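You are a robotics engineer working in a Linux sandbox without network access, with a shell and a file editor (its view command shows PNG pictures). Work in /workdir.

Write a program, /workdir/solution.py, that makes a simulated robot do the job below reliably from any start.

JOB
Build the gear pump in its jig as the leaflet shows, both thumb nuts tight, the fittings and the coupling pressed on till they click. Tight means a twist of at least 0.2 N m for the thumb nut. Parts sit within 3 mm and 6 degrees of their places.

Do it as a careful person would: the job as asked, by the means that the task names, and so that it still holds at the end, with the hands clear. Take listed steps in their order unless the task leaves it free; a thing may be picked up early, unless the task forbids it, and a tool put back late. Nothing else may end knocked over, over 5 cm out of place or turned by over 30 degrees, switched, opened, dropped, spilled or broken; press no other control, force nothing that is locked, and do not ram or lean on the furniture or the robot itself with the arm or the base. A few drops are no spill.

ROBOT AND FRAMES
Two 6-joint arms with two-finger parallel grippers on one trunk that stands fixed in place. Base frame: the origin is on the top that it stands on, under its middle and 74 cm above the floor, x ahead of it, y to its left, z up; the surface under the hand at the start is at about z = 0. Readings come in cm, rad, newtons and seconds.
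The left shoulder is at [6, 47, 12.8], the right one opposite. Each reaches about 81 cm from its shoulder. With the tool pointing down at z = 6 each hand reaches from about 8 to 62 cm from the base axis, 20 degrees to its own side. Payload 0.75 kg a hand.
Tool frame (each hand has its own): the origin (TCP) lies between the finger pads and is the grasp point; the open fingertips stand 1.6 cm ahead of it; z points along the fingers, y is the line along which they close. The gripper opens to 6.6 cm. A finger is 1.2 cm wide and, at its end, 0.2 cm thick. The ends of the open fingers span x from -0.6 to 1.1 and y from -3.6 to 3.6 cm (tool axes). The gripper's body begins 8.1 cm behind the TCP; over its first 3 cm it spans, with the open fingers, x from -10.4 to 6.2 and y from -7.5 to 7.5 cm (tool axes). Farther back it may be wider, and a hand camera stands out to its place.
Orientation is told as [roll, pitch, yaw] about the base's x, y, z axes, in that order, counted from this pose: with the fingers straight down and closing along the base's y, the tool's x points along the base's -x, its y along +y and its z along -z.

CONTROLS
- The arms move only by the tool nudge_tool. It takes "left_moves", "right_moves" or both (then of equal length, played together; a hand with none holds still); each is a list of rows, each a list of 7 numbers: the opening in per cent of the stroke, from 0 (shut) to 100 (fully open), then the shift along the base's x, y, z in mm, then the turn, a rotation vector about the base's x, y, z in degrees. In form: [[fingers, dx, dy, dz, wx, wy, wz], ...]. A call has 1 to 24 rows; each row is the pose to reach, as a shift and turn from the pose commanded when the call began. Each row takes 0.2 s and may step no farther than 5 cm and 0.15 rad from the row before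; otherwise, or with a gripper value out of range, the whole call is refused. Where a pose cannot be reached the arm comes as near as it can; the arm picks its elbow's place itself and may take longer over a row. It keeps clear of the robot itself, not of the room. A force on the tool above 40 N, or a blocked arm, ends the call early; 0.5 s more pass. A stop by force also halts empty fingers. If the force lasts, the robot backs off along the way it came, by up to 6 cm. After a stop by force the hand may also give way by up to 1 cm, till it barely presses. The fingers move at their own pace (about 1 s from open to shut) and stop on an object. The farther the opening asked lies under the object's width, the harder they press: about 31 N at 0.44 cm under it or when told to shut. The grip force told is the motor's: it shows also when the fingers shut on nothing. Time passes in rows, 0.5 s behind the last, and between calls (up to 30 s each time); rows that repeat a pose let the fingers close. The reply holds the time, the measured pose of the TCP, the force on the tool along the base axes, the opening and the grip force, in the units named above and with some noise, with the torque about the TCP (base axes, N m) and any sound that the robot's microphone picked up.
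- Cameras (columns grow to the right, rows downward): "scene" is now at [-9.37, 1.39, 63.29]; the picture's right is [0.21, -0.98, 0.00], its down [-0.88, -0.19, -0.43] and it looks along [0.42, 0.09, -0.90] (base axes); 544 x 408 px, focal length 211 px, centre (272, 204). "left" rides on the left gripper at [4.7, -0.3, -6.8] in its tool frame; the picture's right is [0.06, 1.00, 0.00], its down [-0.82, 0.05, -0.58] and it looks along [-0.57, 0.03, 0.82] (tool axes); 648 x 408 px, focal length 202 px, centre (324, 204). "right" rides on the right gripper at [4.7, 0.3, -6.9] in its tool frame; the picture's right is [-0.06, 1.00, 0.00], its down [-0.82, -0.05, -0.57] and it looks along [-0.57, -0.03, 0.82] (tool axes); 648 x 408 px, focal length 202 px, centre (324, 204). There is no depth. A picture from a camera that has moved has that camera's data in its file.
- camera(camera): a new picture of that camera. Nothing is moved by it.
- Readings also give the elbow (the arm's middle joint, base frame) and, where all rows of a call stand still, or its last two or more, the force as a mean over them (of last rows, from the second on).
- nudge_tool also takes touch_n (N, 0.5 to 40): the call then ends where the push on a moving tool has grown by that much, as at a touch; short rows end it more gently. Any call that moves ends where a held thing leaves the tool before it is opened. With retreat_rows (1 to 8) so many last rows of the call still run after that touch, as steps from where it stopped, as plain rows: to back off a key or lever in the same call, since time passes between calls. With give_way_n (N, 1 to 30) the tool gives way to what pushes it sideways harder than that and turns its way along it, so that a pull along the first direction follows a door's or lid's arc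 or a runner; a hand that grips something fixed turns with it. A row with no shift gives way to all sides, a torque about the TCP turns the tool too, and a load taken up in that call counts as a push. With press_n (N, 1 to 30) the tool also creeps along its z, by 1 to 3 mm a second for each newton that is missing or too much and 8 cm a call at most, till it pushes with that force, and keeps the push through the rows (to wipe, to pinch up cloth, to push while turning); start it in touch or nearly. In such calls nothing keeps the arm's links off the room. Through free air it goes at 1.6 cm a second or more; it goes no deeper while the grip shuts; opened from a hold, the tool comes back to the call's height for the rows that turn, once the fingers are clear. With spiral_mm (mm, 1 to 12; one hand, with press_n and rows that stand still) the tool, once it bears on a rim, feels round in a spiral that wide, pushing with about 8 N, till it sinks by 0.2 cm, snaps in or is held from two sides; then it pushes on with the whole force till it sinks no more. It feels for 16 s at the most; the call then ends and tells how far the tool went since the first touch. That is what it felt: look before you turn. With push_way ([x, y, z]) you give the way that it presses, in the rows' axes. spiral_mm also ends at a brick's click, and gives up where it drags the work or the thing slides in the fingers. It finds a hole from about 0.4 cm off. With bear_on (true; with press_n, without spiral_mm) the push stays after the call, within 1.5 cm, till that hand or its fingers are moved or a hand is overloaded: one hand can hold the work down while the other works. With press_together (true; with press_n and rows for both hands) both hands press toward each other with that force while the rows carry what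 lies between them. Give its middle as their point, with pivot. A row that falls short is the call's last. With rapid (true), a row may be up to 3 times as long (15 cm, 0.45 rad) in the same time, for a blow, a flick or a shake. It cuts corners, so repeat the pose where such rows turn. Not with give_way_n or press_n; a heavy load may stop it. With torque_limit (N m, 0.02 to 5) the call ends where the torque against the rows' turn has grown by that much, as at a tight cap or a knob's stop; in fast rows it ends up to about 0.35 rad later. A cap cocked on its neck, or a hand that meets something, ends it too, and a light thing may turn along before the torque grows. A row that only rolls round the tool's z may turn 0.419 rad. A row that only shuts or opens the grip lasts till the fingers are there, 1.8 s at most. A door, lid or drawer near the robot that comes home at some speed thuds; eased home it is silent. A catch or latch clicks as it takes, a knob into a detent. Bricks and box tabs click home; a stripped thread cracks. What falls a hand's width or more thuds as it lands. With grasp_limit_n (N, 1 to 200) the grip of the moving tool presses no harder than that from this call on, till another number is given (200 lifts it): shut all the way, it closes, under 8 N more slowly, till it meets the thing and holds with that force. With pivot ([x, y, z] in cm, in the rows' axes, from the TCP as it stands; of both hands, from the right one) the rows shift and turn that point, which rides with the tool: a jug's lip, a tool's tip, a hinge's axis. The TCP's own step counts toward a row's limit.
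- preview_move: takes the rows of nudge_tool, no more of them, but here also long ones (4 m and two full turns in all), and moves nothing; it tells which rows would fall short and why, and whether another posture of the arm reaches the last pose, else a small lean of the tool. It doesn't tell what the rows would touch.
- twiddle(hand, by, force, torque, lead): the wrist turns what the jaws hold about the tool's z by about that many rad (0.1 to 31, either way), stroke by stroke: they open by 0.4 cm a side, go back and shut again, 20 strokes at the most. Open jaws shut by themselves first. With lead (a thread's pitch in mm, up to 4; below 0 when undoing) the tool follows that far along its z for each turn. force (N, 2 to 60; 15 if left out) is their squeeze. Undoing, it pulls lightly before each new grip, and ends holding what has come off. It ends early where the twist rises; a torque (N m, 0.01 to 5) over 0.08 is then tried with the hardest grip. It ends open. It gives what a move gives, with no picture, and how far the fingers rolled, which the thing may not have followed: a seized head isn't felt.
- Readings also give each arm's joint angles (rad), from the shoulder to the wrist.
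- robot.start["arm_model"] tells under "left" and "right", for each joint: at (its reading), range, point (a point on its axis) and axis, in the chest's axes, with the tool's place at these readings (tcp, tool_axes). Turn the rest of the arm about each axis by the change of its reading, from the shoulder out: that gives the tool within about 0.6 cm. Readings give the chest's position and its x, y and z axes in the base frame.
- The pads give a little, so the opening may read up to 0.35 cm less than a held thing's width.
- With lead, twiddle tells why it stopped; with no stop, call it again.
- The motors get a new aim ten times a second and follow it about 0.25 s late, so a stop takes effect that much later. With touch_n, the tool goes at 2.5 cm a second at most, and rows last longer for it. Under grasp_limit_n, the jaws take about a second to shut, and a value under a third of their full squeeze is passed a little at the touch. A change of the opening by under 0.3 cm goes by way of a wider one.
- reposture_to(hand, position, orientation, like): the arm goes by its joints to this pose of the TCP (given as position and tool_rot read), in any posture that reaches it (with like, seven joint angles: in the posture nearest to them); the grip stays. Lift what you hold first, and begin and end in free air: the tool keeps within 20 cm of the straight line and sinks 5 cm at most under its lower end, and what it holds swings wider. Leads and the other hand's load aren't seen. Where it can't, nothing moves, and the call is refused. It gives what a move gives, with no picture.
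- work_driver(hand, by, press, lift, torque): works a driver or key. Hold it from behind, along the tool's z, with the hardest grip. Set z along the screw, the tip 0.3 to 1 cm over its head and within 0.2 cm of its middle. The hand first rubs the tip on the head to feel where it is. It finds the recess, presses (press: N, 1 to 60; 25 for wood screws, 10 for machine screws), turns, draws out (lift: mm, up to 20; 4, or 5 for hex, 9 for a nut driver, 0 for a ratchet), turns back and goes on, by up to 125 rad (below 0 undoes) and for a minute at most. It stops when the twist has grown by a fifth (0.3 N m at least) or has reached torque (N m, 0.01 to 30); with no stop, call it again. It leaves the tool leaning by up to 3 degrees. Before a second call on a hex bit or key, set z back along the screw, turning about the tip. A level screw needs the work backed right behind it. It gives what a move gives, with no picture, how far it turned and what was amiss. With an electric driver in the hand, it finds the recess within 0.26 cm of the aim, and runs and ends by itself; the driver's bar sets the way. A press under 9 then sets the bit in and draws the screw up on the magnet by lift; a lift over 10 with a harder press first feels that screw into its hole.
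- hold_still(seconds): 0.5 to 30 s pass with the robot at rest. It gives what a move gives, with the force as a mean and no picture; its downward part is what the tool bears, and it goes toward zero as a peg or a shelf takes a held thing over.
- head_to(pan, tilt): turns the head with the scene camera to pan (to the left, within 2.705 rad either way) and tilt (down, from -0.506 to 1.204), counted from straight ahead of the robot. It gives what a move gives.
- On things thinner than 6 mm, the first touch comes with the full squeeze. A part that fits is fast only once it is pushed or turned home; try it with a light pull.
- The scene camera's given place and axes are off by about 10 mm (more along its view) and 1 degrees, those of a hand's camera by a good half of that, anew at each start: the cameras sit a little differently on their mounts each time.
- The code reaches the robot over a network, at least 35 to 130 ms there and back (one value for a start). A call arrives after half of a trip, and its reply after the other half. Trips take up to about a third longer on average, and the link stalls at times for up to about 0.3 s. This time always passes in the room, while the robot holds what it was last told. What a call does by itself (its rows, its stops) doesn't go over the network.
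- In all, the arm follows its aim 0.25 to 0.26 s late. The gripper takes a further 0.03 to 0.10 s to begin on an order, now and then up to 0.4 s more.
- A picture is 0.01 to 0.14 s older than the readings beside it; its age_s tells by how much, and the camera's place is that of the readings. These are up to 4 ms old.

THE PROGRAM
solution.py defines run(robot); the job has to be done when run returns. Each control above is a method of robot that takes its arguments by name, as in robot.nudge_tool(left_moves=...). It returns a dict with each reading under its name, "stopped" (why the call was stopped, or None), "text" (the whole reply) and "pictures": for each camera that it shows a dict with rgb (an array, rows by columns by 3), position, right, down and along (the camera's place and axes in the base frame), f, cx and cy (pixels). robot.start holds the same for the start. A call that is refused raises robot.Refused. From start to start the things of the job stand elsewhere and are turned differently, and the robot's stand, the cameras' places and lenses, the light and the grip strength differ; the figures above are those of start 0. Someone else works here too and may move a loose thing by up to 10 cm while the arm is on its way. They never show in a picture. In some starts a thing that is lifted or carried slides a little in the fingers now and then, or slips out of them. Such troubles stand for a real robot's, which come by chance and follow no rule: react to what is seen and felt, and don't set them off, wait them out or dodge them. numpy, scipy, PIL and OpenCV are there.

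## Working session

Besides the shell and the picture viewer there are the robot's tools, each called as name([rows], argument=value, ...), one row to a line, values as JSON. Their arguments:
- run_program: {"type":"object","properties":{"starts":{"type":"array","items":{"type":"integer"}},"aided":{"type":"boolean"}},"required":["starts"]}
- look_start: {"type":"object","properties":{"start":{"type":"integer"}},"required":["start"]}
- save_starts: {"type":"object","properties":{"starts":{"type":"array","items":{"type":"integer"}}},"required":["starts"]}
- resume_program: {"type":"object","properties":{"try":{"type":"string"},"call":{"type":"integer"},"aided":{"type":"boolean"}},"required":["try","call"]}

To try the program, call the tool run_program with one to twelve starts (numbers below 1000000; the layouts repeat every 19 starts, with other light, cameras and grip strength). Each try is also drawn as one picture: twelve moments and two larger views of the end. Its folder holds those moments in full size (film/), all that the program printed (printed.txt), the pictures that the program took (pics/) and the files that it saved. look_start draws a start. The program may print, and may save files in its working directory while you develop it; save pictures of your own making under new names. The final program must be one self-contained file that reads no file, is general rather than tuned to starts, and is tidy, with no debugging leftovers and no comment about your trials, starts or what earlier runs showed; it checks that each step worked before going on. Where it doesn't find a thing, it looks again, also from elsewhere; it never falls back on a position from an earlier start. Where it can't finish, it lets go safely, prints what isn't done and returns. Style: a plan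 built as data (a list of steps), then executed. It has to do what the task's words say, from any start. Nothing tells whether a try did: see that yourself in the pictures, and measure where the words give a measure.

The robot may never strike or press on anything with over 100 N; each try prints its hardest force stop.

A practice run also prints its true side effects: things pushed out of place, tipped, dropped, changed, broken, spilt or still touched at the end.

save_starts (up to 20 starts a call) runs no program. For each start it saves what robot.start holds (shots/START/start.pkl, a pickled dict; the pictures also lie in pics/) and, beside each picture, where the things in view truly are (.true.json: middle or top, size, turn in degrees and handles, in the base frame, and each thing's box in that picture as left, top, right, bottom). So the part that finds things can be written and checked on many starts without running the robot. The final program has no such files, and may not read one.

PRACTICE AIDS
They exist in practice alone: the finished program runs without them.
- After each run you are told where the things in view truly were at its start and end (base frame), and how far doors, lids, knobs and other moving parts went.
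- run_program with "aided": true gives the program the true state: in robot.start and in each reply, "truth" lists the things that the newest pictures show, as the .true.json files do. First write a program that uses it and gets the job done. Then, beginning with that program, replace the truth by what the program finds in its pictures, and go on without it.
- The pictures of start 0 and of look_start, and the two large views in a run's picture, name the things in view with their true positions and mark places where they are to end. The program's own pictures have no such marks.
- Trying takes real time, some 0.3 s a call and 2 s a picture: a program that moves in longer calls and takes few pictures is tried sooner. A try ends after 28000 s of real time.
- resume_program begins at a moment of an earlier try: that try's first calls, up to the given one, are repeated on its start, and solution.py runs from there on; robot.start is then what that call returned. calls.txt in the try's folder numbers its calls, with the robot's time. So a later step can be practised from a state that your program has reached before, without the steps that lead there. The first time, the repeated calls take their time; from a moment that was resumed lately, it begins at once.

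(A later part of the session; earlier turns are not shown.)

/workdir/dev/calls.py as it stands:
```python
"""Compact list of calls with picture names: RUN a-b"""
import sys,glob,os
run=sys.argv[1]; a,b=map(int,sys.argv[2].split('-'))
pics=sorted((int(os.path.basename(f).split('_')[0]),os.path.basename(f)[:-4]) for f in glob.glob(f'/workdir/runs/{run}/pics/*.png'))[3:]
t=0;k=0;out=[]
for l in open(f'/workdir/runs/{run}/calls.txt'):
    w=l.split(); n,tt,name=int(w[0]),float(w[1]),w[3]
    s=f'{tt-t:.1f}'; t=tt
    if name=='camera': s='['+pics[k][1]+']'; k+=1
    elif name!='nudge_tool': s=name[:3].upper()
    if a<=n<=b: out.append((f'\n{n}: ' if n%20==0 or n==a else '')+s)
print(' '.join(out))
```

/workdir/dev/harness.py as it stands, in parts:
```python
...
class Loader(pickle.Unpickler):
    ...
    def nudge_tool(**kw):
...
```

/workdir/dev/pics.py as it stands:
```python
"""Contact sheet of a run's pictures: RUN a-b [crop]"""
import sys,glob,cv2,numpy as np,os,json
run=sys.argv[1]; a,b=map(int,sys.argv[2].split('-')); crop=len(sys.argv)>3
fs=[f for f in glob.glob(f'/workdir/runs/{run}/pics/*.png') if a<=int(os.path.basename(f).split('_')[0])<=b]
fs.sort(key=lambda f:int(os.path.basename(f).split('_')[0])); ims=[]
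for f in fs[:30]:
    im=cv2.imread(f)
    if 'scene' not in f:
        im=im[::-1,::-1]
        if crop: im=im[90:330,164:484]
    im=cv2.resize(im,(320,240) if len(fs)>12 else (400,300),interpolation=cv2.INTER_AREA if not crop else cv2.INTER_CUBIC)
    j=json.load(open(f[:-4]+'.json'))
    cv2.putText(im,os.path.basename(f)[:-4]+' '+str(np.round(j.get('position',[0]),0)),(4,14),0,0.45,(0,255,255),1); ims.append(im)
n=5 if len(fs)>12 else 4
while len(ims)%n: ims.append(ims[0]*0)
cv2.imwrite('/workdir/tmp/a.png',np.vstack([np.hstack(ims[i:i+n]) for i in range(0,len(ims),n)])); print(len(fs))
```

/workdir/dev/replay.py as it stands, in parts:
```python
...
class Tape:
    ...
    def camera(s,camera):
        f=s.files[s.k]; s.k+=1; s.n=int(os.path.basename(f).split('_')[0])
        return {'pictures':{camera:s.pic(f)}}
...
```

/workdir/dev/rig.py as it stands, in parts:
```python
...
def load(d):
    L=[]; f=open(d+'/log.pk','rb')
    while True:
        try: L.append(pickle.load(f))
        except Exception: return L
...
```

```bash
cd /workdir && awk '$2>640 && $2<1000' runs/041_start110/calls.txt | head -3; awk '$2>640 && $2<1000' runs/041_start110/calls.txt | tail -1;  ./py dev/calls.py 041_start110 420-620
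```

```text
425 641.0 s nudge_tool
426 642.5 s nudge_tool
427 644.0 s nudge_tool
572 997.7 s camera

420: 1.1 1.0 1.1 1.0 1.5 1.4 1.5 1.5 [470_right] 1.2 1.1 1.1 1.1 1.1 1.1 1.4 1.7 1.5 [480_right] 4.1 
440: [482_right] 1.8 1.1 [485_right] 1.4 1.4 1.5 1.4 3.8 [492_right] 1.5 [494_right] 4.0 [496_right] 1.9 1.2 [499_right] 1.5 1.1 [502_right] 
460: 1.2 1.0 1.1 1.1 1.2 1.1 1.1 1.1 1.5 1.6 1.4 1.3 REP 1.5 1.9 1.7 REP 2.9 [522_right] 5.3 
480: [524_right] 3.9 [526_right] 23.9 3.8 [530_right] 1.7 [532_right] 4.1 [534_right] 1.9 [536_right] 2.7 [538_right] 3.1 [540_right] 6.1 1.9 [543_right] 4.1 
500: [545_right] 5.4 [547_right] 35.5 2.0 [551_right] 1.6 1.3 [554_right] 1.6 1.5 1.0 1.5 1.2 2.2 [561_right] 1.4 1.5 1.7 REP 
520: 3.9 [567_right] 3.1 [569_right] 3.1 [571_right] 21.8 4.7 [575_left] 5.6 4.1 [578_left] 4.7 3.3 [581_right] 2.1 [583_right] 5.4 0.9 [586_right] 
540: 1.5 [588_right] 4.6 4.5 [591_left] 1.7 [593_left] 5.7 1.4 [597_left] 11.7 5.6 4.1 [601_right] 2.1 [603_right] 4.6 [605_right] 10.9 5.1 
560: [608_left] 3.3 [611_left] 3.4 [613_left] 11.8 5.5 2.5 [617_right] 4.1 [619_right] 3.5 [621_right] 33.6 [624_right] 4.5 [626_right] 3.5 [628_right] 33.0 
580: 4.5 [631_left] 5.5 2.9 [635_left] 2.5 [637_left] 34.7 [639_left] 2.7 [641_left] 3.3 [643_left] 2.8 [645_left] 2.5 [647_left] 2.8 [649_left] 2.1 
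600: [651_left] 4.0 3.9 [655_right] 1.3 [657_right] 2.0 [659_right] 2.9 [661_right] 1.3 [663_right] 4.1 [665_right] 3.4 [667_right] 2.1 [669_right] 1.3 [671_right] 
620: 3.5
```

```bash
cd /workdir && ./py dev/pics.py 041_start110 470-571 crop
```

```text
27
```

View /workdir/tmp/a.png

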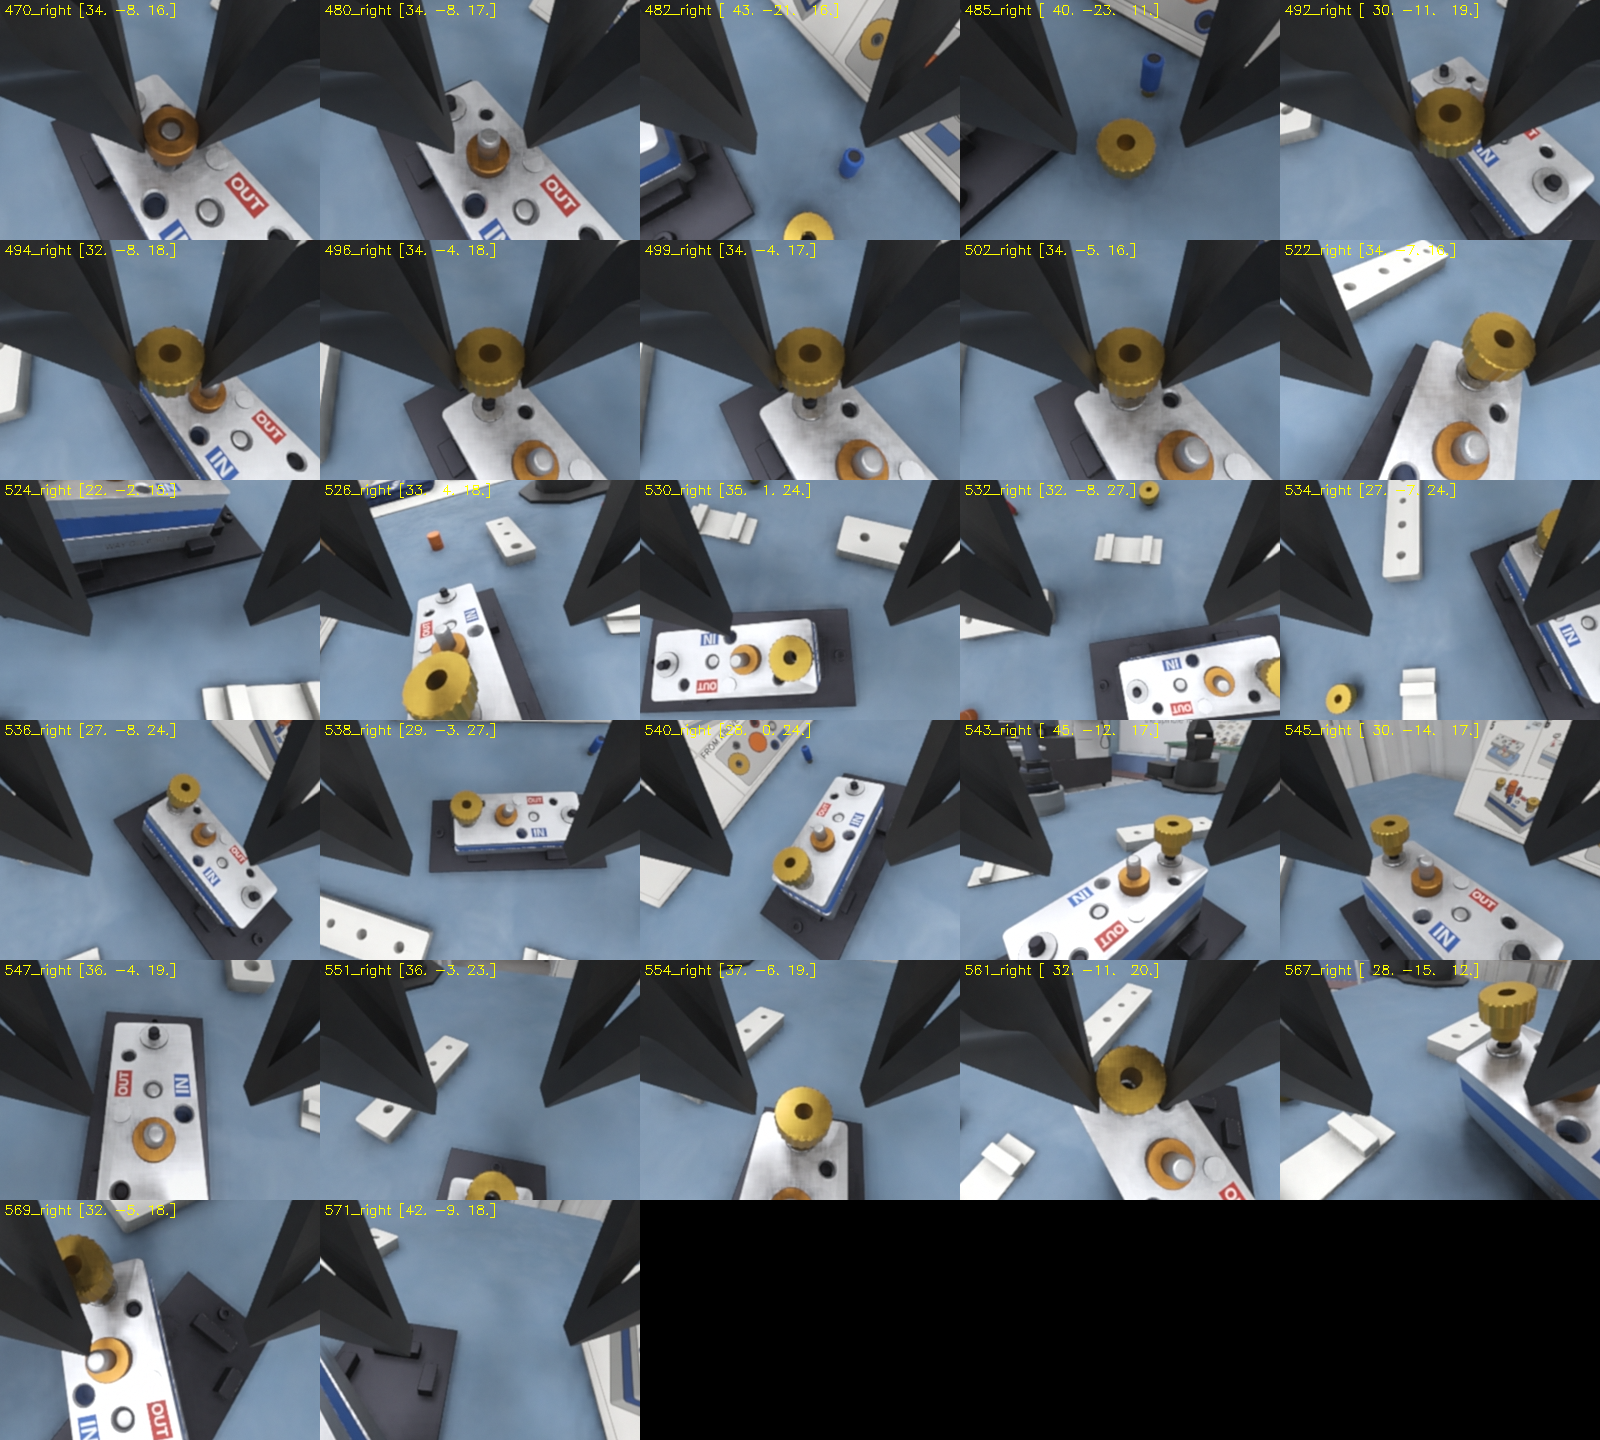

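```bash
cd /workdir && cat > tmp/exp1.py <<'EOF'
import numpy as np
from scipy.spatial.transform import Rotation
BACK = 0.0
def show(tag, r):
    print(tag, r.get('right_position'), r.get('right_tool_rot'), r.get('right_wrist_force'), r.get('right_ft_torque'), r.get('right_gripper_width'), r.get('right_joint angles'), r.get('stopped'), r.get('heard'))
def truth(robot):
    r = robot.camera(camera='right')
    for t in r['truth']:
        if any(k in str(t.get('name')) for k in ('nut', 'cover')):
            print('    ', {k: v for k, v in t.items() if k not in ('box', 'size')})
def run(robot):
    r = robot.start
    show('start', r); truth(robot)
    z = Rotation.from_euler('xyz', r['right_tool_rot']).as_matrix() @ [0, 0, 1.0]
    if BACK:
        n = int(abs(BACK) / 0.13) + 1
        r = robot.nudge_tool(right_moves=[[0, 0, 0, 0, *np.degrees(z * BACK * (i + 1) / n)] for i in range(n)])
        show('back', r); truth(robot)
    for k in range(6):
        r = robot.nudge_tool(right_moves=[[0, 0, 0, 2.5, 0, 0, 0], [0, 0, 0, 5, 0, 0, 0]])
        show('up', r)
        if k % 2: truth(robot)
EOF
cp tmp/exp1.py solution.py
```

```text
(no output)
```

resume_program(try="041_start110", call=467, aided=true)

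```text
start 110: the program ran to its end; ended at 700 s after 10 calls; force stops 0; side effects: gp nut0 is still touched; picture: runs/042_start110/film.png
truly, at the start (base frame, cm): dowel middle [27.4, 19.1, 2.3], turned -108.0 degrees; dowel middle [26.1, 15.4, 2.3], turned -108.0 degrees; idler axle middle [48.6, 6.2, 1.9], turned -175.0 degrees; drive gear middle [46.0, -1.0, 3.1], turned 109.0 degrees; idler gear middle [44.8, -7.8, 0.7], turned 141.0 degrees; gear housing middle [34.9, 18.9, 0.8], turned -87.0 degrees; pump cover middle [46.9, 25.0, 0.6], turned 170.0 degrees; flanged bush middle [32.3, -32.8, 1.0], turned -90.0 degrees; small washer middle [20.7, -7.6, 1.4], turned -106.0 degrees; small washer middle [19.2, -12.6, 1.4], turned -106.0 degrees; inlet fitting middle [48.3, -18.1, 1.6], turned 50.0 degrees; outlet fitting middle [9.7, -26.9, 1.6], turned 74.0 degrees; thumb nut middle [43.5, -20.2, 1.2], turned -174.0 degrees; thumb nut middle [13.0, -6.0, 1.2], turned 168.0 degrees; drive coupling middle [38.6, -34.1, 1.5], turned 162.0 degrees; shaft block middle [25.3, 12.9, 0.9], turned -108.0 degrees
truly, at the end (base frame, cm): dowel middle [38.1, -10.1, 3.8], turned 53.0 degrees; dowel middle [38.1, -2.3, 4.5], turned -105.0 degrees; idler axle middle [36.5, -7.7, 4.1], turned 170.0 degrees; drive gear middle [36.5, -4.8, 5.7], turned 121.0 degrees; idler gear middle [36.5, -7.7, 4.1], turned -134.0 degrees; gear housing middle [36.5, -6.2, 4.3], turned -90.0 degrees; pump cover middle [36.5, -6.3, 5.6], turned -90.0 degrees; flanged bush middle [36.5, -4.9, 6.3], turned -60.0 degrees; small washer middle [36.4, -1.0, 6.8], turned -124.0 degrees; inlet fitting middle [48.3, -18.1, 1.6], turned 50.0 degrees; outlet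 fitting middle [9.7, -26.9, 1.6], turned 74.0 degrees; thumb nut middle [36.5, -1.1, 8.8], turned -165.0 degrees; thumb nut middle [13.0, -6.0, 1.2], turned 168.0 degrees; drive coupling middle [38.6, -34.1, 1.5], turned 162.0 degrees; pump base middle [36.5, -6.2, 4.3], turned -90.0 degrees; shaft block middle [25.1, 13.3, 0.9], turned -107.0 degrees
start [36.49, -0.23, 8.64] [0.003, -0.029, 1.059] [10.7, 13.2, 15.0] [-0.24, 0.22, 0.01] 2.6 [0.991, 0.775, 0.0, 0.845, 0.005, 1.492, -0.068] None None
     {'name': 'pump cover', 'centre': [36.6, -6.0, 5.1], 'yaw': -90.0, 'tilt': 0, 'foot_top_z': [4.5, 5.7]}
     {'name': 'thumb nut', 'centre': [36.5, -0.5, 7.9], 'yaw': -165.0, 'tilt': 0, 'foot_top_z': [6.7, 9.1]}
     {'name': 'thumb nut', 'centre': [13.0, -6.0, 1.2], 'yaw': 168.0, 'tilt': 0, 'foot_top_z': [0.0, 2.4]}
up [36.4, -0.3, 8.64] [0.004, -0.026, 1.059] [-9.0, -13.4, -4.6] [0.21, -0.26, 0.0] 2.55 [0.991, 0.775, 0.0, 0.845, 0.005, 1.496, -0.068] None None
up [36.37, -0.33, 8.65] [0.004, -0.024, 1.059] [-8.4, -12.7, -7.7] [0.27, -0.25, -0.01] 2.55 [0.991, 0.775, 0.0, 0.845, 0.005, 1.499, -0.068] None None
     {'name': 'pump cover', 'centre': [36.5, -6.1, 5.1], 'yaw': -89.0, 'tilt': 0, 'foot_top_z': [4.5, 5.7]}
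     {'name': 'thumb nut', 'centre': [36.4, -0.6, 7.9], 'yaw': -165.0, 'tilt': 0, 'foot_top_z': [6.7, 9.1]}
     {'name': 'thumb nut', 'centre': [13.0, -6.0, 1.2], 'yaw': 168.0, 'tilt': 0, 'foot_top_z': [0.0, 2.4]}
up [36.32, -0.46, 8.89] [0.006, -0.012, 1.059] [-10.4, -16.5, -10.7] [0.31, -0.13, -0.03] 2.55 [0.991, 0.782, 0.0, 0.824, 0.005, 1.525, -0.068] None None
up [36.3, -0.56, 9.12] [0.005, -0.003, 1.059] [-12.2, -18.8, -11.2] [0.3, -0.08, -0.02] 2.55 [0.991, 0.784, 0.0, 0.812, 0.005, 1.545, -0.068] None None
     {'name': 'pump cover', 'centre': [36.5, -6.2, 5.4], 'yaw': -89.0, 'tilt': 2, 'foot_top_z': [4.5, 6.3]}
     {'name': 'thumb nut', 'centre': [36.3, -0.9, 8.3], 'yaw': -165.0, 'tilt': 2, 'foot_top_z': [7.1, 9.6]}
     {'name': 'thumb nut', 'centre': [13.0, -6.0, 1.2], 'yaw': 168.0, 'tilt': 0, 'foot_top_z': [0.0, 2.4]}
up [36.32, -0.68, 9.41] [0.005, 0.005, 1.058] [-13.9, -22.7, -14.0] [0.3, -0.04, 0.02] 2.55 [0.99, 0.789, 0.0, 0.794, 0.005, 1.566, -0.068] None None
up [36.42, -0.82, 9.68] [0.005, 0.016, 1.056] [-13.1, -23.7, -13.6] [0.27, -0.12, -0.05] 2.55 [0.988, 0.798, 0.0, 0.77, 0.003, 1.592, -0.07] None None
     {'name': 'pump cover', 'centre': [36.5, -6.3, 5.6], 'yaw': -90.0, 'tilt': 5, 'foot_top_z': [4.5, 6.8]}
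     {'name': 'thumb nut', 'centre': [36.5, -1.1, 8.8], 'yaw': -165.0, 'tilt': 5, 'foot_top_z': [7.5, 10.2]}
     {'name': 'thumb nut', 'centre': [13.0, -6.0, 1.2], 'yaw': 168.0, 'tilt': 0, 'foot_top_z': [0.0, 2.4]}
```

```bash
cd /workdir; cat dev/src/c_parts.py | sed -n 1,228p
```

```text
# ---------------------------------------------------------------- the things on the bench

STUDS = [(0, 5.4), (0, -5.4)]
DOWEL_HOLES = [(1.6, 3.9), (1.6, -3.9)]
DRIVE_HOLE, IDLER_HOLE = (0, 1.52), (0, -1.52)
INLET_PORT, OUTLET_PORT = (-1.8, 0), (1.8, 0)
PLATE_TOP, BASE_TOP, HOUSING_TOP, COVER_TOP, STUD_TOP = 0.8, 3.0, 4.5, 5.7, 6.7
TOOTH = np.pi / 6


def jig_shape():
    """The jig with the pump's base in it. The dowel holes lie toward x."""
    shape = Shape(0.3).box(5, 11, 0, PLATE_TOP).box(2.7, 6.7, PLATE_TOP, BASE_TOP)
    shape.frame(5, 11, PLATE_TOP, side=-1, rim=1).frame(5, 11, 0, side=-1).frame(2.7, 6.7, BASE_TOP, side=1)
    shape.box(2, 7.95, PLATE_TOP, 2)
    for sign in (1, -1):
        shape.box(3.95, 1.2, PLATE_TOP, 2, (0, 4.8 * sign)).post(0.6, PLATE_TOP, 1.3, (0, 9.7 * sign))
    for centre in STUDS:
        shape.post(0.42, BASE_TOP, STUD_TOP, centre)
    for centre in DOWEL_HOLES:
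        shape.ring(0.49, BASE_TOP, centre, side=-1)
    for centre in (DRIVE_HOLE, IDLER_HOLE):
        shape.ring(0.59, BASE_TOP, centre, side=-1)
    return shape


def gear_shape(low):
    shape, top = Shape().post(1.75, low, low + 1.4), low + 1.4
    flank = np.array([(1.14, -0.17, top), (1.45, -0.18, top), (1.75, -0.05, top)])
    corners = carry(about(Z, TOOTH * np.arange(12)), np.r_[flank, flank[::-1] * [1, -1, 1]]).reshape(-1, 3)
    for index in range(72):
        if index % 6 != 2:
            shape.line(corners[index - 72], corners[index - 71], side=1)
    return shape


def plate_shape(height):
    shape = Shape(0.2).box(2.7, 6.7, 0, height).frame(2.7, 6.7, height).frame(2.7, 6.7, 0)
    for centres, radius in ((STUDS, 0.53), (DOWEL_HOLES, 0.49)):
        for centre in centres:
            shape.ring(radius, height, centre)
    return shape


def housing_shape():
    shape = plate_shape(1.5)
    for centre in (DRIVE_HOLE, IDLER_HOLE):
        rim = Shape(0.2).ring(1.82, 1.5, centre).edges
        shape.edges = np.r_[shape.edges, rim[rim[:, 1] * centre[1] > 0.6]]
    return shape


def cover_shape():
    return plate_shape(1.2).ring(0.87, 1.2, DRIVE_HOLE).ring(0.59, 1.2, IDLER_HOLE).ring(0.56, 1.2, INLET_PORT)


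def fitting_shape(stub):
    return Shape().drum(0.65, 0.8, 3.1, 0.18).drum(stub, 0, 0.9, 0.05, ends=[-1]).ring(0.42, 3.1)


def collar_shape(radius, neck, height, hole):
    shape = Shape().drum(radius, neck, height, 0.05, ends=[-1]).drum(0.8, 0, neck + 0.1, 0.05, ends=[-1])
    return shape.ring(radius - 0.02, height).ring(hole, height, side=-1).ring(hole, 0, side=-1)


def rest_shape():
    shape, rib = Shape().box(4.5, 1.8, 0, 0.4).frame(4.5, 1.8, 0.4, side=1), Shape().box(0.6, 1.8, 0, 1.2)
    return shape.join(rib, pose(2.6 * X)).join(rib, pose(-2.6 * X))


def hull(corners, spacing=1.0):
    shape = Shape(spacing)
    shape.solids.append(Solid(corners))
    return shape


def leaflet_shape():
    """The leaflet on its stand. Its origin is at the middle of its near edge."""
    face = np.array([(0, 21, 0.2), (0, -21, 0.2), (12.5, -21, 26.5), (12.5, 21, 26.5)])
    shape = hull(np.r_[face, lattice((0, 19.3), (-21, 21), [0])])
    for a, b in zip(face, np.roll(face, 1, 0)):
        shape.line(b, a, trim=1)
    return shape


def hand_points(opening):
    """Points all over the gripper, in the tool frame."""
    points = [lattice((-3.2, 0, 3.2), np.linspace(-7.5, 7.5, 7), (-8.1, -11.5)),
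              lattice((3.5, 6.3), (-1.3, 1.3), (-5.8, -8.5)),
              lattice((-10.4, -8, -5), (-2.5, 0, 2.5), (-10, -12.5, -15)),
              circle(3.5, -16, count=8), circle(3.5, -21, count=8)]
    for z in (1.85, 1.4, 0.9, 0.3, -0.4, -1.2, -2, -3, -4, -5.5):
        back, front, inner, outer = (np.interp(-z, (-1.9, 2, 4, 5.5), values) for values in (
            (-0.2, -1.6, -2.3, -2.9), (0.8, 1.6, 3.3, 3.8), (0, 0.4, 0.6, 0.75), (0.2, 1.85, 2.8, 3.3)))
        sides = opening / 2 + np.linspace(inner, outer, 2 if z > 0 else 3)
        points.append(lattice(np.linspace(back, front, 4), np.r_[sides, -sides], [z]))
    return np.concatenate(points)


def spikes(obstacles):
    """The tops of the obstacles that are thin enough to pass between the points of the gripper."""
    return np.concatenate([carry(T, solid.corners[solid.corners[:, 2] > solid.corners[:, 2].max() - 0.01][::4])
                           for shape, T in obstacles for solid in shape.solids if np.ptp(solid.corners[:, 0]) < 1.5])


def clearance(poses, points, obstacles, enough=4.0):
    """For each pose, how far the points that it carries stay from the (shape, pose) obstacles."""
    world = carry(poses, points)
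    least = np.full(world.shape[:-1], float(enough))
    for shape, T in obstacles:
        corners = carry(T, shape.corners)
        near = ((world > corners.min(0) - enough) & (world < corners.max(0) + enough)).all(-1)
        if near.any():
            least[near] = np.minimum(least[near], shape.distance(carry(inv(T), world[near])))
    return least.min(-1)


def round_marks(paint, z, inner, outer):
    """Paint that shows on these circles, and not on those."""
    return [(paint, np.concatenate([circle(radius, z, count=12) for radius in radii]), weight)
            for radii, weight in ((inner, 1), (outer, -1))]


def border(half_x, half_y, z, centre=(0, 0)):
    return Shape(min(half_x, half_y, 2) / 2).frame(half_x, half_y, z, centre=centre, trim=0).edges[:, :3]


def box_marks(paint, half_x, half_y, z, weight=1.0):
    return [(paint, border(half_x - 0.5, half_y - 0.5, z), weight), (paint, border(half_x + 0.8, half_y + 0.8, z), -weight)]


@dataclass(eq=False)
class Kind:
    """A sort of thing. Its frame has its origin under its middle and z up, as it is fitted."""
    name: str
    shape: Shape
    marks: list                 # (paint, points at one height, weight)
    turns: int = 24             # in how many ways round it is the same; 24 if it is round
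    width: float = 0.0          # between the fingers
    grip: float = 0.0           # how high on it they pinch
    bearings: tuple = (0,)      # how the tool may be turned to it about z
    steepest: float = 0.53      # how far the tool may lean
    pinch: tuple = (0.3, 0, 1.55)   # where the fingers hold it, in the tool frame
    flips: bool = False         # whether it is the same upside down

    def __post_init__(self):
        self.pinch = np.array(self.pinch)
        self.radius, self.height = norm(self.shape.corners[:, :2]).max(), self.shape.corners[:, 2].max()
        self.spins = about(Z, np.arange(self.turns) * 2 * np.pi / self.turns)
        self.round = self.turns == 24
        self.middle = np.array([0, 0, self.height / 2])
        self.flip = pose(self.height * Z, np.pi * X)
        self.lying = pose(self.radius * Z, np.pi / 2 * Y) @ pose(-self.middle)

    def silhouette(self, eye):
        """Marks for any pose: its paint within its outline as seen from eye, and not just outside."""
        core, halo = [], []
        for solid in self.shape.solids:
            centre, spokes = solid.centre, solid.corners[::3] - solid.centre
            core += [centre + 0.75 * spokes, centre + spokes * [0.6, 0.6, 0.25]]
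            halo += [centre + spokes + 0.5 * np.sign(spokes) * Z, centre + spokes * [1, 1, 0.5] + 0.5 * unit(spokes * [1, 1, 0])]
        halo = np.concatenate(halo)
        free = ~np.any([solid.hides(2 * halo - eye, eye, 0.25) for solid in self.shape.solids], 0)
        return [(self.marks[0][0], np.concatenate(core), 1), (self.marks[0][0], halo[free], -1)]

    def bare(self):
        """This kind as told by its edges alone; between the fingers its paint is in their shade."""
        return replace(self, marks=[])

    def blot(self):
        """This kind with marks by which it shows on a chart however it lies."""
        if self.turns < 12:
            return self
        size = np.hypot(self.radius, self.height / 2)
        return replace(self, marks=round_marks(self.marks[0][0], min(self.radius, self.height / 2), [0.7 * self.radius], [size + 0.7]))

    def attitudes(self):
        """Poses, with its middle at the origin, that come near any way in which it may have landed."""
        yaws = about(Z, np.arange(24) * np.pi / 12)
        if self.turns < 12:
            turns = [yaws @ pose(turn=lean) for lean in 0.3 * np.array([0 * X, X, -X, Y, -Y])]
        else:
            slants = np.pi / 6 * np.arange(1, 4 if self.flips else 6)
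            turns = [about(Z, [0] if self.round else TOOTH * np.arange(3) / 3)] + [yaws[::2] @ about(Y, slant) for slant in slants]
            turns += [] if self.flips else [about(Y, [np.pi])]
        return np.concatenate(turns) @ pose(-self.middle)


@dataclass(eq=False)
class Thing:
    kind: Kind
    pose: np.ndarray            # on the bench, or in the tool frame while it is held
    doubt: np.ndarray           # the covariance of that pose
    fitted: bool = False


MAST = hull(np.r_[circle(2.8, 12), circle(2.8, 50, (-10, 0))]).post(5.5, 0, 3).post(4.3, 0, 14)
ARM_FOOT = Shape().post(12, 0, 2.5).post(8, 0, 16)
JIG = jig_shape()
STAND = Kind("jig", JIG, box_marks("black", 5, 11, PLATE_TOP, 0.7) + box_marks("steel", 2.7, 6.7, BASE_TOP, 0.3), 2)
LEAFLET = Kind("leaflet", leaflet_shape(),
               [("steel", lattice([0.4], range(-20, 21), [0.7]), 0.6), ("steel", lattice([0.4], (-23, -22, 22, 23), [0.7]), -0.2),
                ("mat", lattice([-0.8], range(-20, 21), [0]), 0.4)], 1)
CARTON = Kind("carton", Shape(0.7).box(7, 10, 0, 11).frame(7, 10, 11).frame(7, 10, 0),
              box_marks("warm", 7, 10, 11, 0.6) + box_marks("warm", 7, 10, 0.5, 0.4), 2)
SHAFT_BLOCK = Kind("shaft block", Shape().box(8.8, 2.3, 0, 1.8).frame(8.8, 2.3, 1.8, side=1), box_marks("white", 8.8, 2.3, 1.8), 2)
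FITTING_BLOCK = Kind("fitting block", Shape().box(7, 2.3, 0, 1.8).frame(7, 2.3, 1.8, side=1), box_marks("white", 7, 2.3, 1.8), 2)
REST = Kind("ribbed rest", rest_shape(), box_marks("white", 4.5, 1.8, 0.5), 2)

CROSSWISE = (np.pi / 2, -np.pi / 2)
LABELS = [("red", border(0.3, 0.6, 1.2, (1.8, -1.9)), 0.5), ("blue", border(0.3, 0.5, 1.2, (-1.8, -1.8)), 0.3)]
AXLE = Kind("idler axle", Shape().drum(0.5, 0, 3.8, 0.15).ring(0.38, 3.79, side=1), round_marks("steel", 3.8, [0.2], [1.1]), 24, 1.0, 2.7, flips=True)
DOWEL = Kind("dowel", Shape().drum(0.4, 0, 3.6, 0.12, side=-1), round_marks("black", 3.2, [0.2], [1.1]), 24, 0.8, 2.6, flips=True)
DRIVE_GEAR = Kind("drive gear", gear_shape(1.1).drum(0.5, 0, 6.2, 0.15), round_marks("steel", 2.5, [0.8, 1.1], [2.3]), 12, 1.0, 4.6, (0, TOOTH / 2))
IDLER_GEAR = Kind("idler gear", gear_shape(0).ring(0.52, 1.4, side=-1), round_marks("bronze", 1.4, [0.9, 1.3], [2.3]), 12, 3.4, 0.7, (TOOTH / 2,), 0.36, flips=True)
HOUSING = Kind("housing", housing_shape(), box_marks("blue", 2.7, 6.7, 1.5), 1, 5.4, 0.75, CROSSWISE)
COVER = Kind("cover", cover_shape(), box_marks("steel", 2.7, 6.7, 1.2, 0.6) + LABELS, 1, 5.4, 0.6, CROSSWISE)
WASHER = Kind("washer", Shape().drum(1.0, 0, 0.3, 0.05).ring(0.46, 0.3), round_marks("steel", 0.3, [0.75], [1.5]), 24, 2.0, 0.1, steepest=0.36, flips=True)
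BUSH = Kind("bush", collar_shape(1.1, 1.0, 2.0, 0.52), round_marks("bronze", 2.0, [0.8], [1.8]), 24, 2.2, 1.5)
NUT = Kind("thumb nut", collar_shape(1.33, 1.2, 2.4, 0.44), round_marks("brass", 2.4, [0.9], [2.0]), 24, 2.66, 1.8, steepest=0.05, pinch=(0, 0, 1.1))
INLET = Kind("inlet fitting", fitting_shape(0.49), round_marks("blue", 2.3, [0.45], [1.4]), 24, 1.3, 2.2)
OUTLET = Kind("outlet fitting", fitting_shape(0.39), round_marks("red", 2.3, [0.45], [1.4]), 24, 1.3, 2.2)
COUPLING = Kind("coupling", Shape().drum(1.24, 0, 3.0, 0.09).ring(0.54, 0, side=-1), round_marks("orange", 3.0, [0.4, 0.9], [2.0]), 24, 2.5, 2.2)
STOCK = [LEAFLET, CARTON, HOUSING, SHAFT_BLOCK, FITTING_BLOCK, COVER, REST, NUT, NUT, COUPLING, BUSH, IDLER_GEAR,
         INLET, OUTLET, DOWEL, DOWEL, WASHER, WASHER, DRIVE_GEAR, AXLE]     # the easiest to tell come first
HOLDERS = {DOWEL: (SHAFT_BLOCK, lattice((-6.6, -2.6, 2.6, 6.6), [0], [0.5])), WASHER: (REST, lattice((-2.6, 2.6), [0], [1.2]))}
```

```bash
cd /workdir && sed -i 's/^BACK = .*/BACK = 0.4/' tmp/exp1.py && cp tmp/exp1.py solution.py
```

```text
(no output)
```

resume_program(try="041_start110", call=467, aided=true)

```text
start 110: the program ran to its end; ended at 702 s after 12 calls; force stops 0; side effects: gp nut0 is still touched; picture: runs/043_start110/film.png
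truly, at the start (base frame, cm): dowel middle [27.4, 19.1, 2.3], turned -108.0 degrees; dowel middle [26.1, 15.4, 2.3], turned -108.0 degrees; idler axle middle [48.6, 6.2, 1.9], turned -175.0 degrees; drive gear middle [46.0, -1.0, 3.1], turned 109.0 degrees; idler gear middle [44.8, -7.8, 0.7], turned 141.0 degrees; gear housing middle [34.9, 18.9, 0.8], turned -87.0 degrees; pump cover middle [46.9, 25.0, 0.6], turned 170.0 degrees; flanged bush middle [32.3, -32.8, 1.0], turned -90.0 degrees; small washer middle [20.7, -7.6, 1.4], turned -106.0 degrees; small washer middle [19.2, -12.6, 1.4], turned -106.0 degrees; inlet fitting middle [48.3, -18.1, 1.6], turned 50.0 degrees; outlet fitting middle [9.7, -26.9, 1.6], turned 74.0 degrees; thumb nut middle [43.5, -20.2, 1.2], turned -174.0 degrees; thumb nut middle [13.0, -6.0, 1.2], turned 168.0 degrees; drive coupling middle [38.6, -34.1, 1.5], turned 162.0 degrees; shaft block middle [25.3, 12.9, 0.9], turned -108.0 degrees
truly, at the end (base frame, cm): dowel middle [38.1, -2.1, 3.6], turned -104.0 degrees; idler axle middle [36.6, -7.5, 3.7], turned 170.0 degrees; drive gear middle [36.5, -4.5, 5.0], turned 121.0 degrees; gear housing middle [36.5, -6.0, 3.8], turned -90.0 degrees; pump cover middle [36.6, -6.0, 5.1], turned -89.0 degrees; flanged bush middle [36.5, -4.5, 5.7], turned -60.0 degrees; small washer middle [36.5, -0.6, 5.9], turned -124.0 degrees; inlet fitting middle [48.3, -18.1, 1.6], turned 50.0 degrees; outlet fitting middle [9.7, -26.9, 1.6], turned 74.0 degrees; thumb nut middle [36.4, -0.6, 10.0], turned -156.0 degrees; thumb nut middle [13.0, -6.0, 1.2], turned 168.0 degrees; drive coupling middle [38.6, -34.1, 1.5], turned 162.0 degrees; pump base middle [36.5, -6.0, 3.8], turned -90.0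 degrees; shaft block middle [25.1, 13.3, 0.9], turned -107.0 degrees; ribbed rest middle [19.9, -10.2, 0.6], turned -106.0 degrees; pump leaflet middle [64.2, -8.9, 13.3], turned -95.0 degrees
5.0, 'tilt': 0, 'foot_top_z': [6.7, 9.1]}
     {'name': 'thumb nut', 'centre': [13.0, -6.0, 1.2], 'yaw': 168.0, 'tilt': 0, 'foot_top_z': [0.0, 2.4]}
back [36.4, -0.48, 8.52] [-0.003, -0.018, 1.426] [1.2, 1.7, 7.0] [-0.29, 0.15, -0.43] 2.49 [0.99, 0.777, 0.0, 0.845, 0.003, 1.504, -0.436] None None
     {'name': 'pump cover', 'centre': [36.6, -6.0, 5.1], 'yaw': -90.0, 'tilt': 0, 'foot_top_z': [4.5, 5.7]}
     {'name': 'thumb nut', 'centre': [36.5, -0.5, 7.9], 'yaw': -158.0, 'tilt': 0, 'foot_top_z': [6.7, 9.1]}
     {'name': 'thumb nut', 'centre': [13.0, -6.0, 1.2], 'yaw': 168.0, 'tilt': 0, 'foot_top_z': [0.0, 2.4]}
up [36.36, -0.49, 8.53] [-0.002, -0.015, 1.431] [-10.9, -15.1, -4.2] [0.27, -0.37, -0.35] 2.48 [0.99, 0.777, 0.0, 0.845, 0.003, 1.504, -0.442] None None
up [36.36, -0.52, 8.79] [0.0, -0.01, 1.455] [-10.7, -16.7, -4.9] [0.17, -0.14, -0.03] 2.48 [0.991, 0.78, 0.0, 0.829, 0.003, 1.524, -0.464] None None
     {'name': 'pump cover', 'centre': [36.6, -6.0, 5.1], 'yaw': -89.0, 'tilt': 0, 'foot_top_z': [4.5, 5.7]}
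     {'name': 'thumb nut', 'centre': [36.4, -0.6, 8.2], 'yaw': -157.0, 'tilt': 0, 'foot_top_z': [7.0, 9.4]}
     {'name': 'thumb nut', 'centre': [13.0, -6.0, 1.2], 'yaw': 168.0, 'tilt': 0, 'foot_top_z': [0.0, 2.4]}
up [36.35, -0.46, 9.24] [0.0, -0.012, 1.457] [-10.6, -17.0, -4.8] [0.17, -0.16, -0.04] 2.48 [0.991, 0.782, 0.0, 0.813, 0.003, 1.538, -0.466] None None
up [36.3, -0.53, 9.57] [0.002, -0.007, 1.457] [-9.7, -16.2, -4.6] [0.14, -0.19, -0.07] 2.48 [0.991, 0.782, 0.0, 0.801, 0.003, 1.555, -0.466] None None
     {'name': 'pump cover', 'centre': [36.6, -6.0, 5.1], 'yaw': -89.0, 'tilt': 0, 'foot_top_z': [4.5, 5.7]}
     {'name': 'thumb nut', 'centre': [36.4, -0.6, 8.9], 'yaw': -156.0, 'tilt': 0, 'foot_top_z': [7.7, 10.2]}
     {'name': 'thumb nut', 'centre': [13.0, -6.0, 1.2], 'yaw': 168.0, 'tilt': 0, 'foot_top_z': [0.0, 2.4]}
up [36.35, -0.46, 10.15] [0.0, -0.01, 1.457] [-7.6, -12.9, -3.9] [0.19, -0.19, -0.03] 2.48 [0.991, 0.782, 0.0, 0.782, 0.003, 1.569, -0.466] None None
up [36.29, -0.5, 10.65] [0.002, -0.009, 1.457] [-10.8, -16.2, -5.7] [0.14, -0.15, -0.03] 2.48 [0.991, 0.782, 0.0, 0.764, 0.003, 1.588, -0.466] None None
     {'name': 'pump cover', 'centre': [36.6, -6.0, 5.1], 'yaw': -89.0, 'tilt': 0, 'foot_top_z': [4.5, 5.7]}
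     {'name': 'thumb nut', 'centre': [36.4, -0.6, 10.0], 'yaw': -156.0, 'tilt': 0, 'foot_top_z': [8.8, 11.2]}
     {'name': 'thumb nut', 'centre': [13.0, -6.0, 1.2], 'yaw': 168.0, 'tilt': 0, 'foot_top_z': [0.0, 2.4]}
```

```bash
cd /workdir && cp dev/pump.py solution.py && cat > dev/inner.py <<'EOF'
"""For each run of a batch: the last pictures that show the fitted housing before the cover. usage: BATCH starts..."""
import sys,glob,cv2,numpy as np,os,json,re
batch=sys.argv[1]; ims=[]
for k in sys.argv[2:]:
    fs=sorted(glob.glob(f'/workdir/runs/{batch}_start{k}/pics/*.png'),key=lambda f:int(os.path.basename(f).split('_')[0]))
    n=int(k)%19
    truth=json.load(open(sorted(glob.glob(f'/workdir/shots/{n if os.path.exists(f"/workdir/shots/{n}") else 209+n}/pics/*scene*.true.json'))[0])) if 0 else None
    best=[]
    for f in fs[40:]:
        if 'scene' in f: continue
        j=json.load(open(f[:-4]+'.json')); im=cv2.imread(f)
        for jig in ([26.5,-6],[36.5,-6],[26.5,4],[36.5,4]):
            P=np.array([[jig[0]+a,jig[1]+b,4.5] for a,b in ((2.2,-2.6),(-2.2,-2.6),(2.2,2.6),(-2.2,2.6),(-1.6,4.4),(-1.6,-4.4),(-1.6,6),(1.6,6),(-1.6,-6),(1.6,-6))])-j['position']
            z=P@j['along']
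            if (z<1).any(): continue
            u=(j['cx']+j['f']*(P@j['right'])/z).astype(int); v=(j['cy']+j['f']*(P@j['down'])/z).astype(int)
            ok=(u>=0)&(u<648)&(v>=0)&(v<408)
            if ok.sum()<8: continue
            c=im[v[ok],u[ok]].astype(float); blue=((c[:,0]>1.9*c[:,2]+10)&(c[:,0]>70)).sum()
            if blue>=5: best.append((blue,int(os.path.basename(f).split('_')[0]),f,u[ok].mean(),v[ok].mean(),z.mean()))
    best=sorted(sorted(best,key=lambda b:(-b[0],-b[1]))[:2],key=lambda b:b[1])
    for b in (best+[None,None])[:2]:
        if b is None: ims.append(np.zeros((300,400,3),np.uint8)); continue
        im=cv2.imread(b[2]); s=400/(22*202/b[5]); M=np.array([[-s,0,200+s*b[3]],[0,-s,150+s*b[4]]])
        im=cv2.warpAffine(im,M,(400,300),flags=cv2.INTER_CUBIC); cv2.putText(im,f'{k}: {b[1]}',(4,18),0,0.6,(0,255,255),2); ims.append(im)
while len(ims)%4: ims.append(ims[0]*0)
cv2.imwrite('/workdir/tmp/a.png',np.vstack([np.hstack(ims[i:i+4]) for i in range(0,len(ims),4)]))
EOF
./py dev/inner.py 041 103 104 105 106 107 108 109 111
```

```text
(no output)
```

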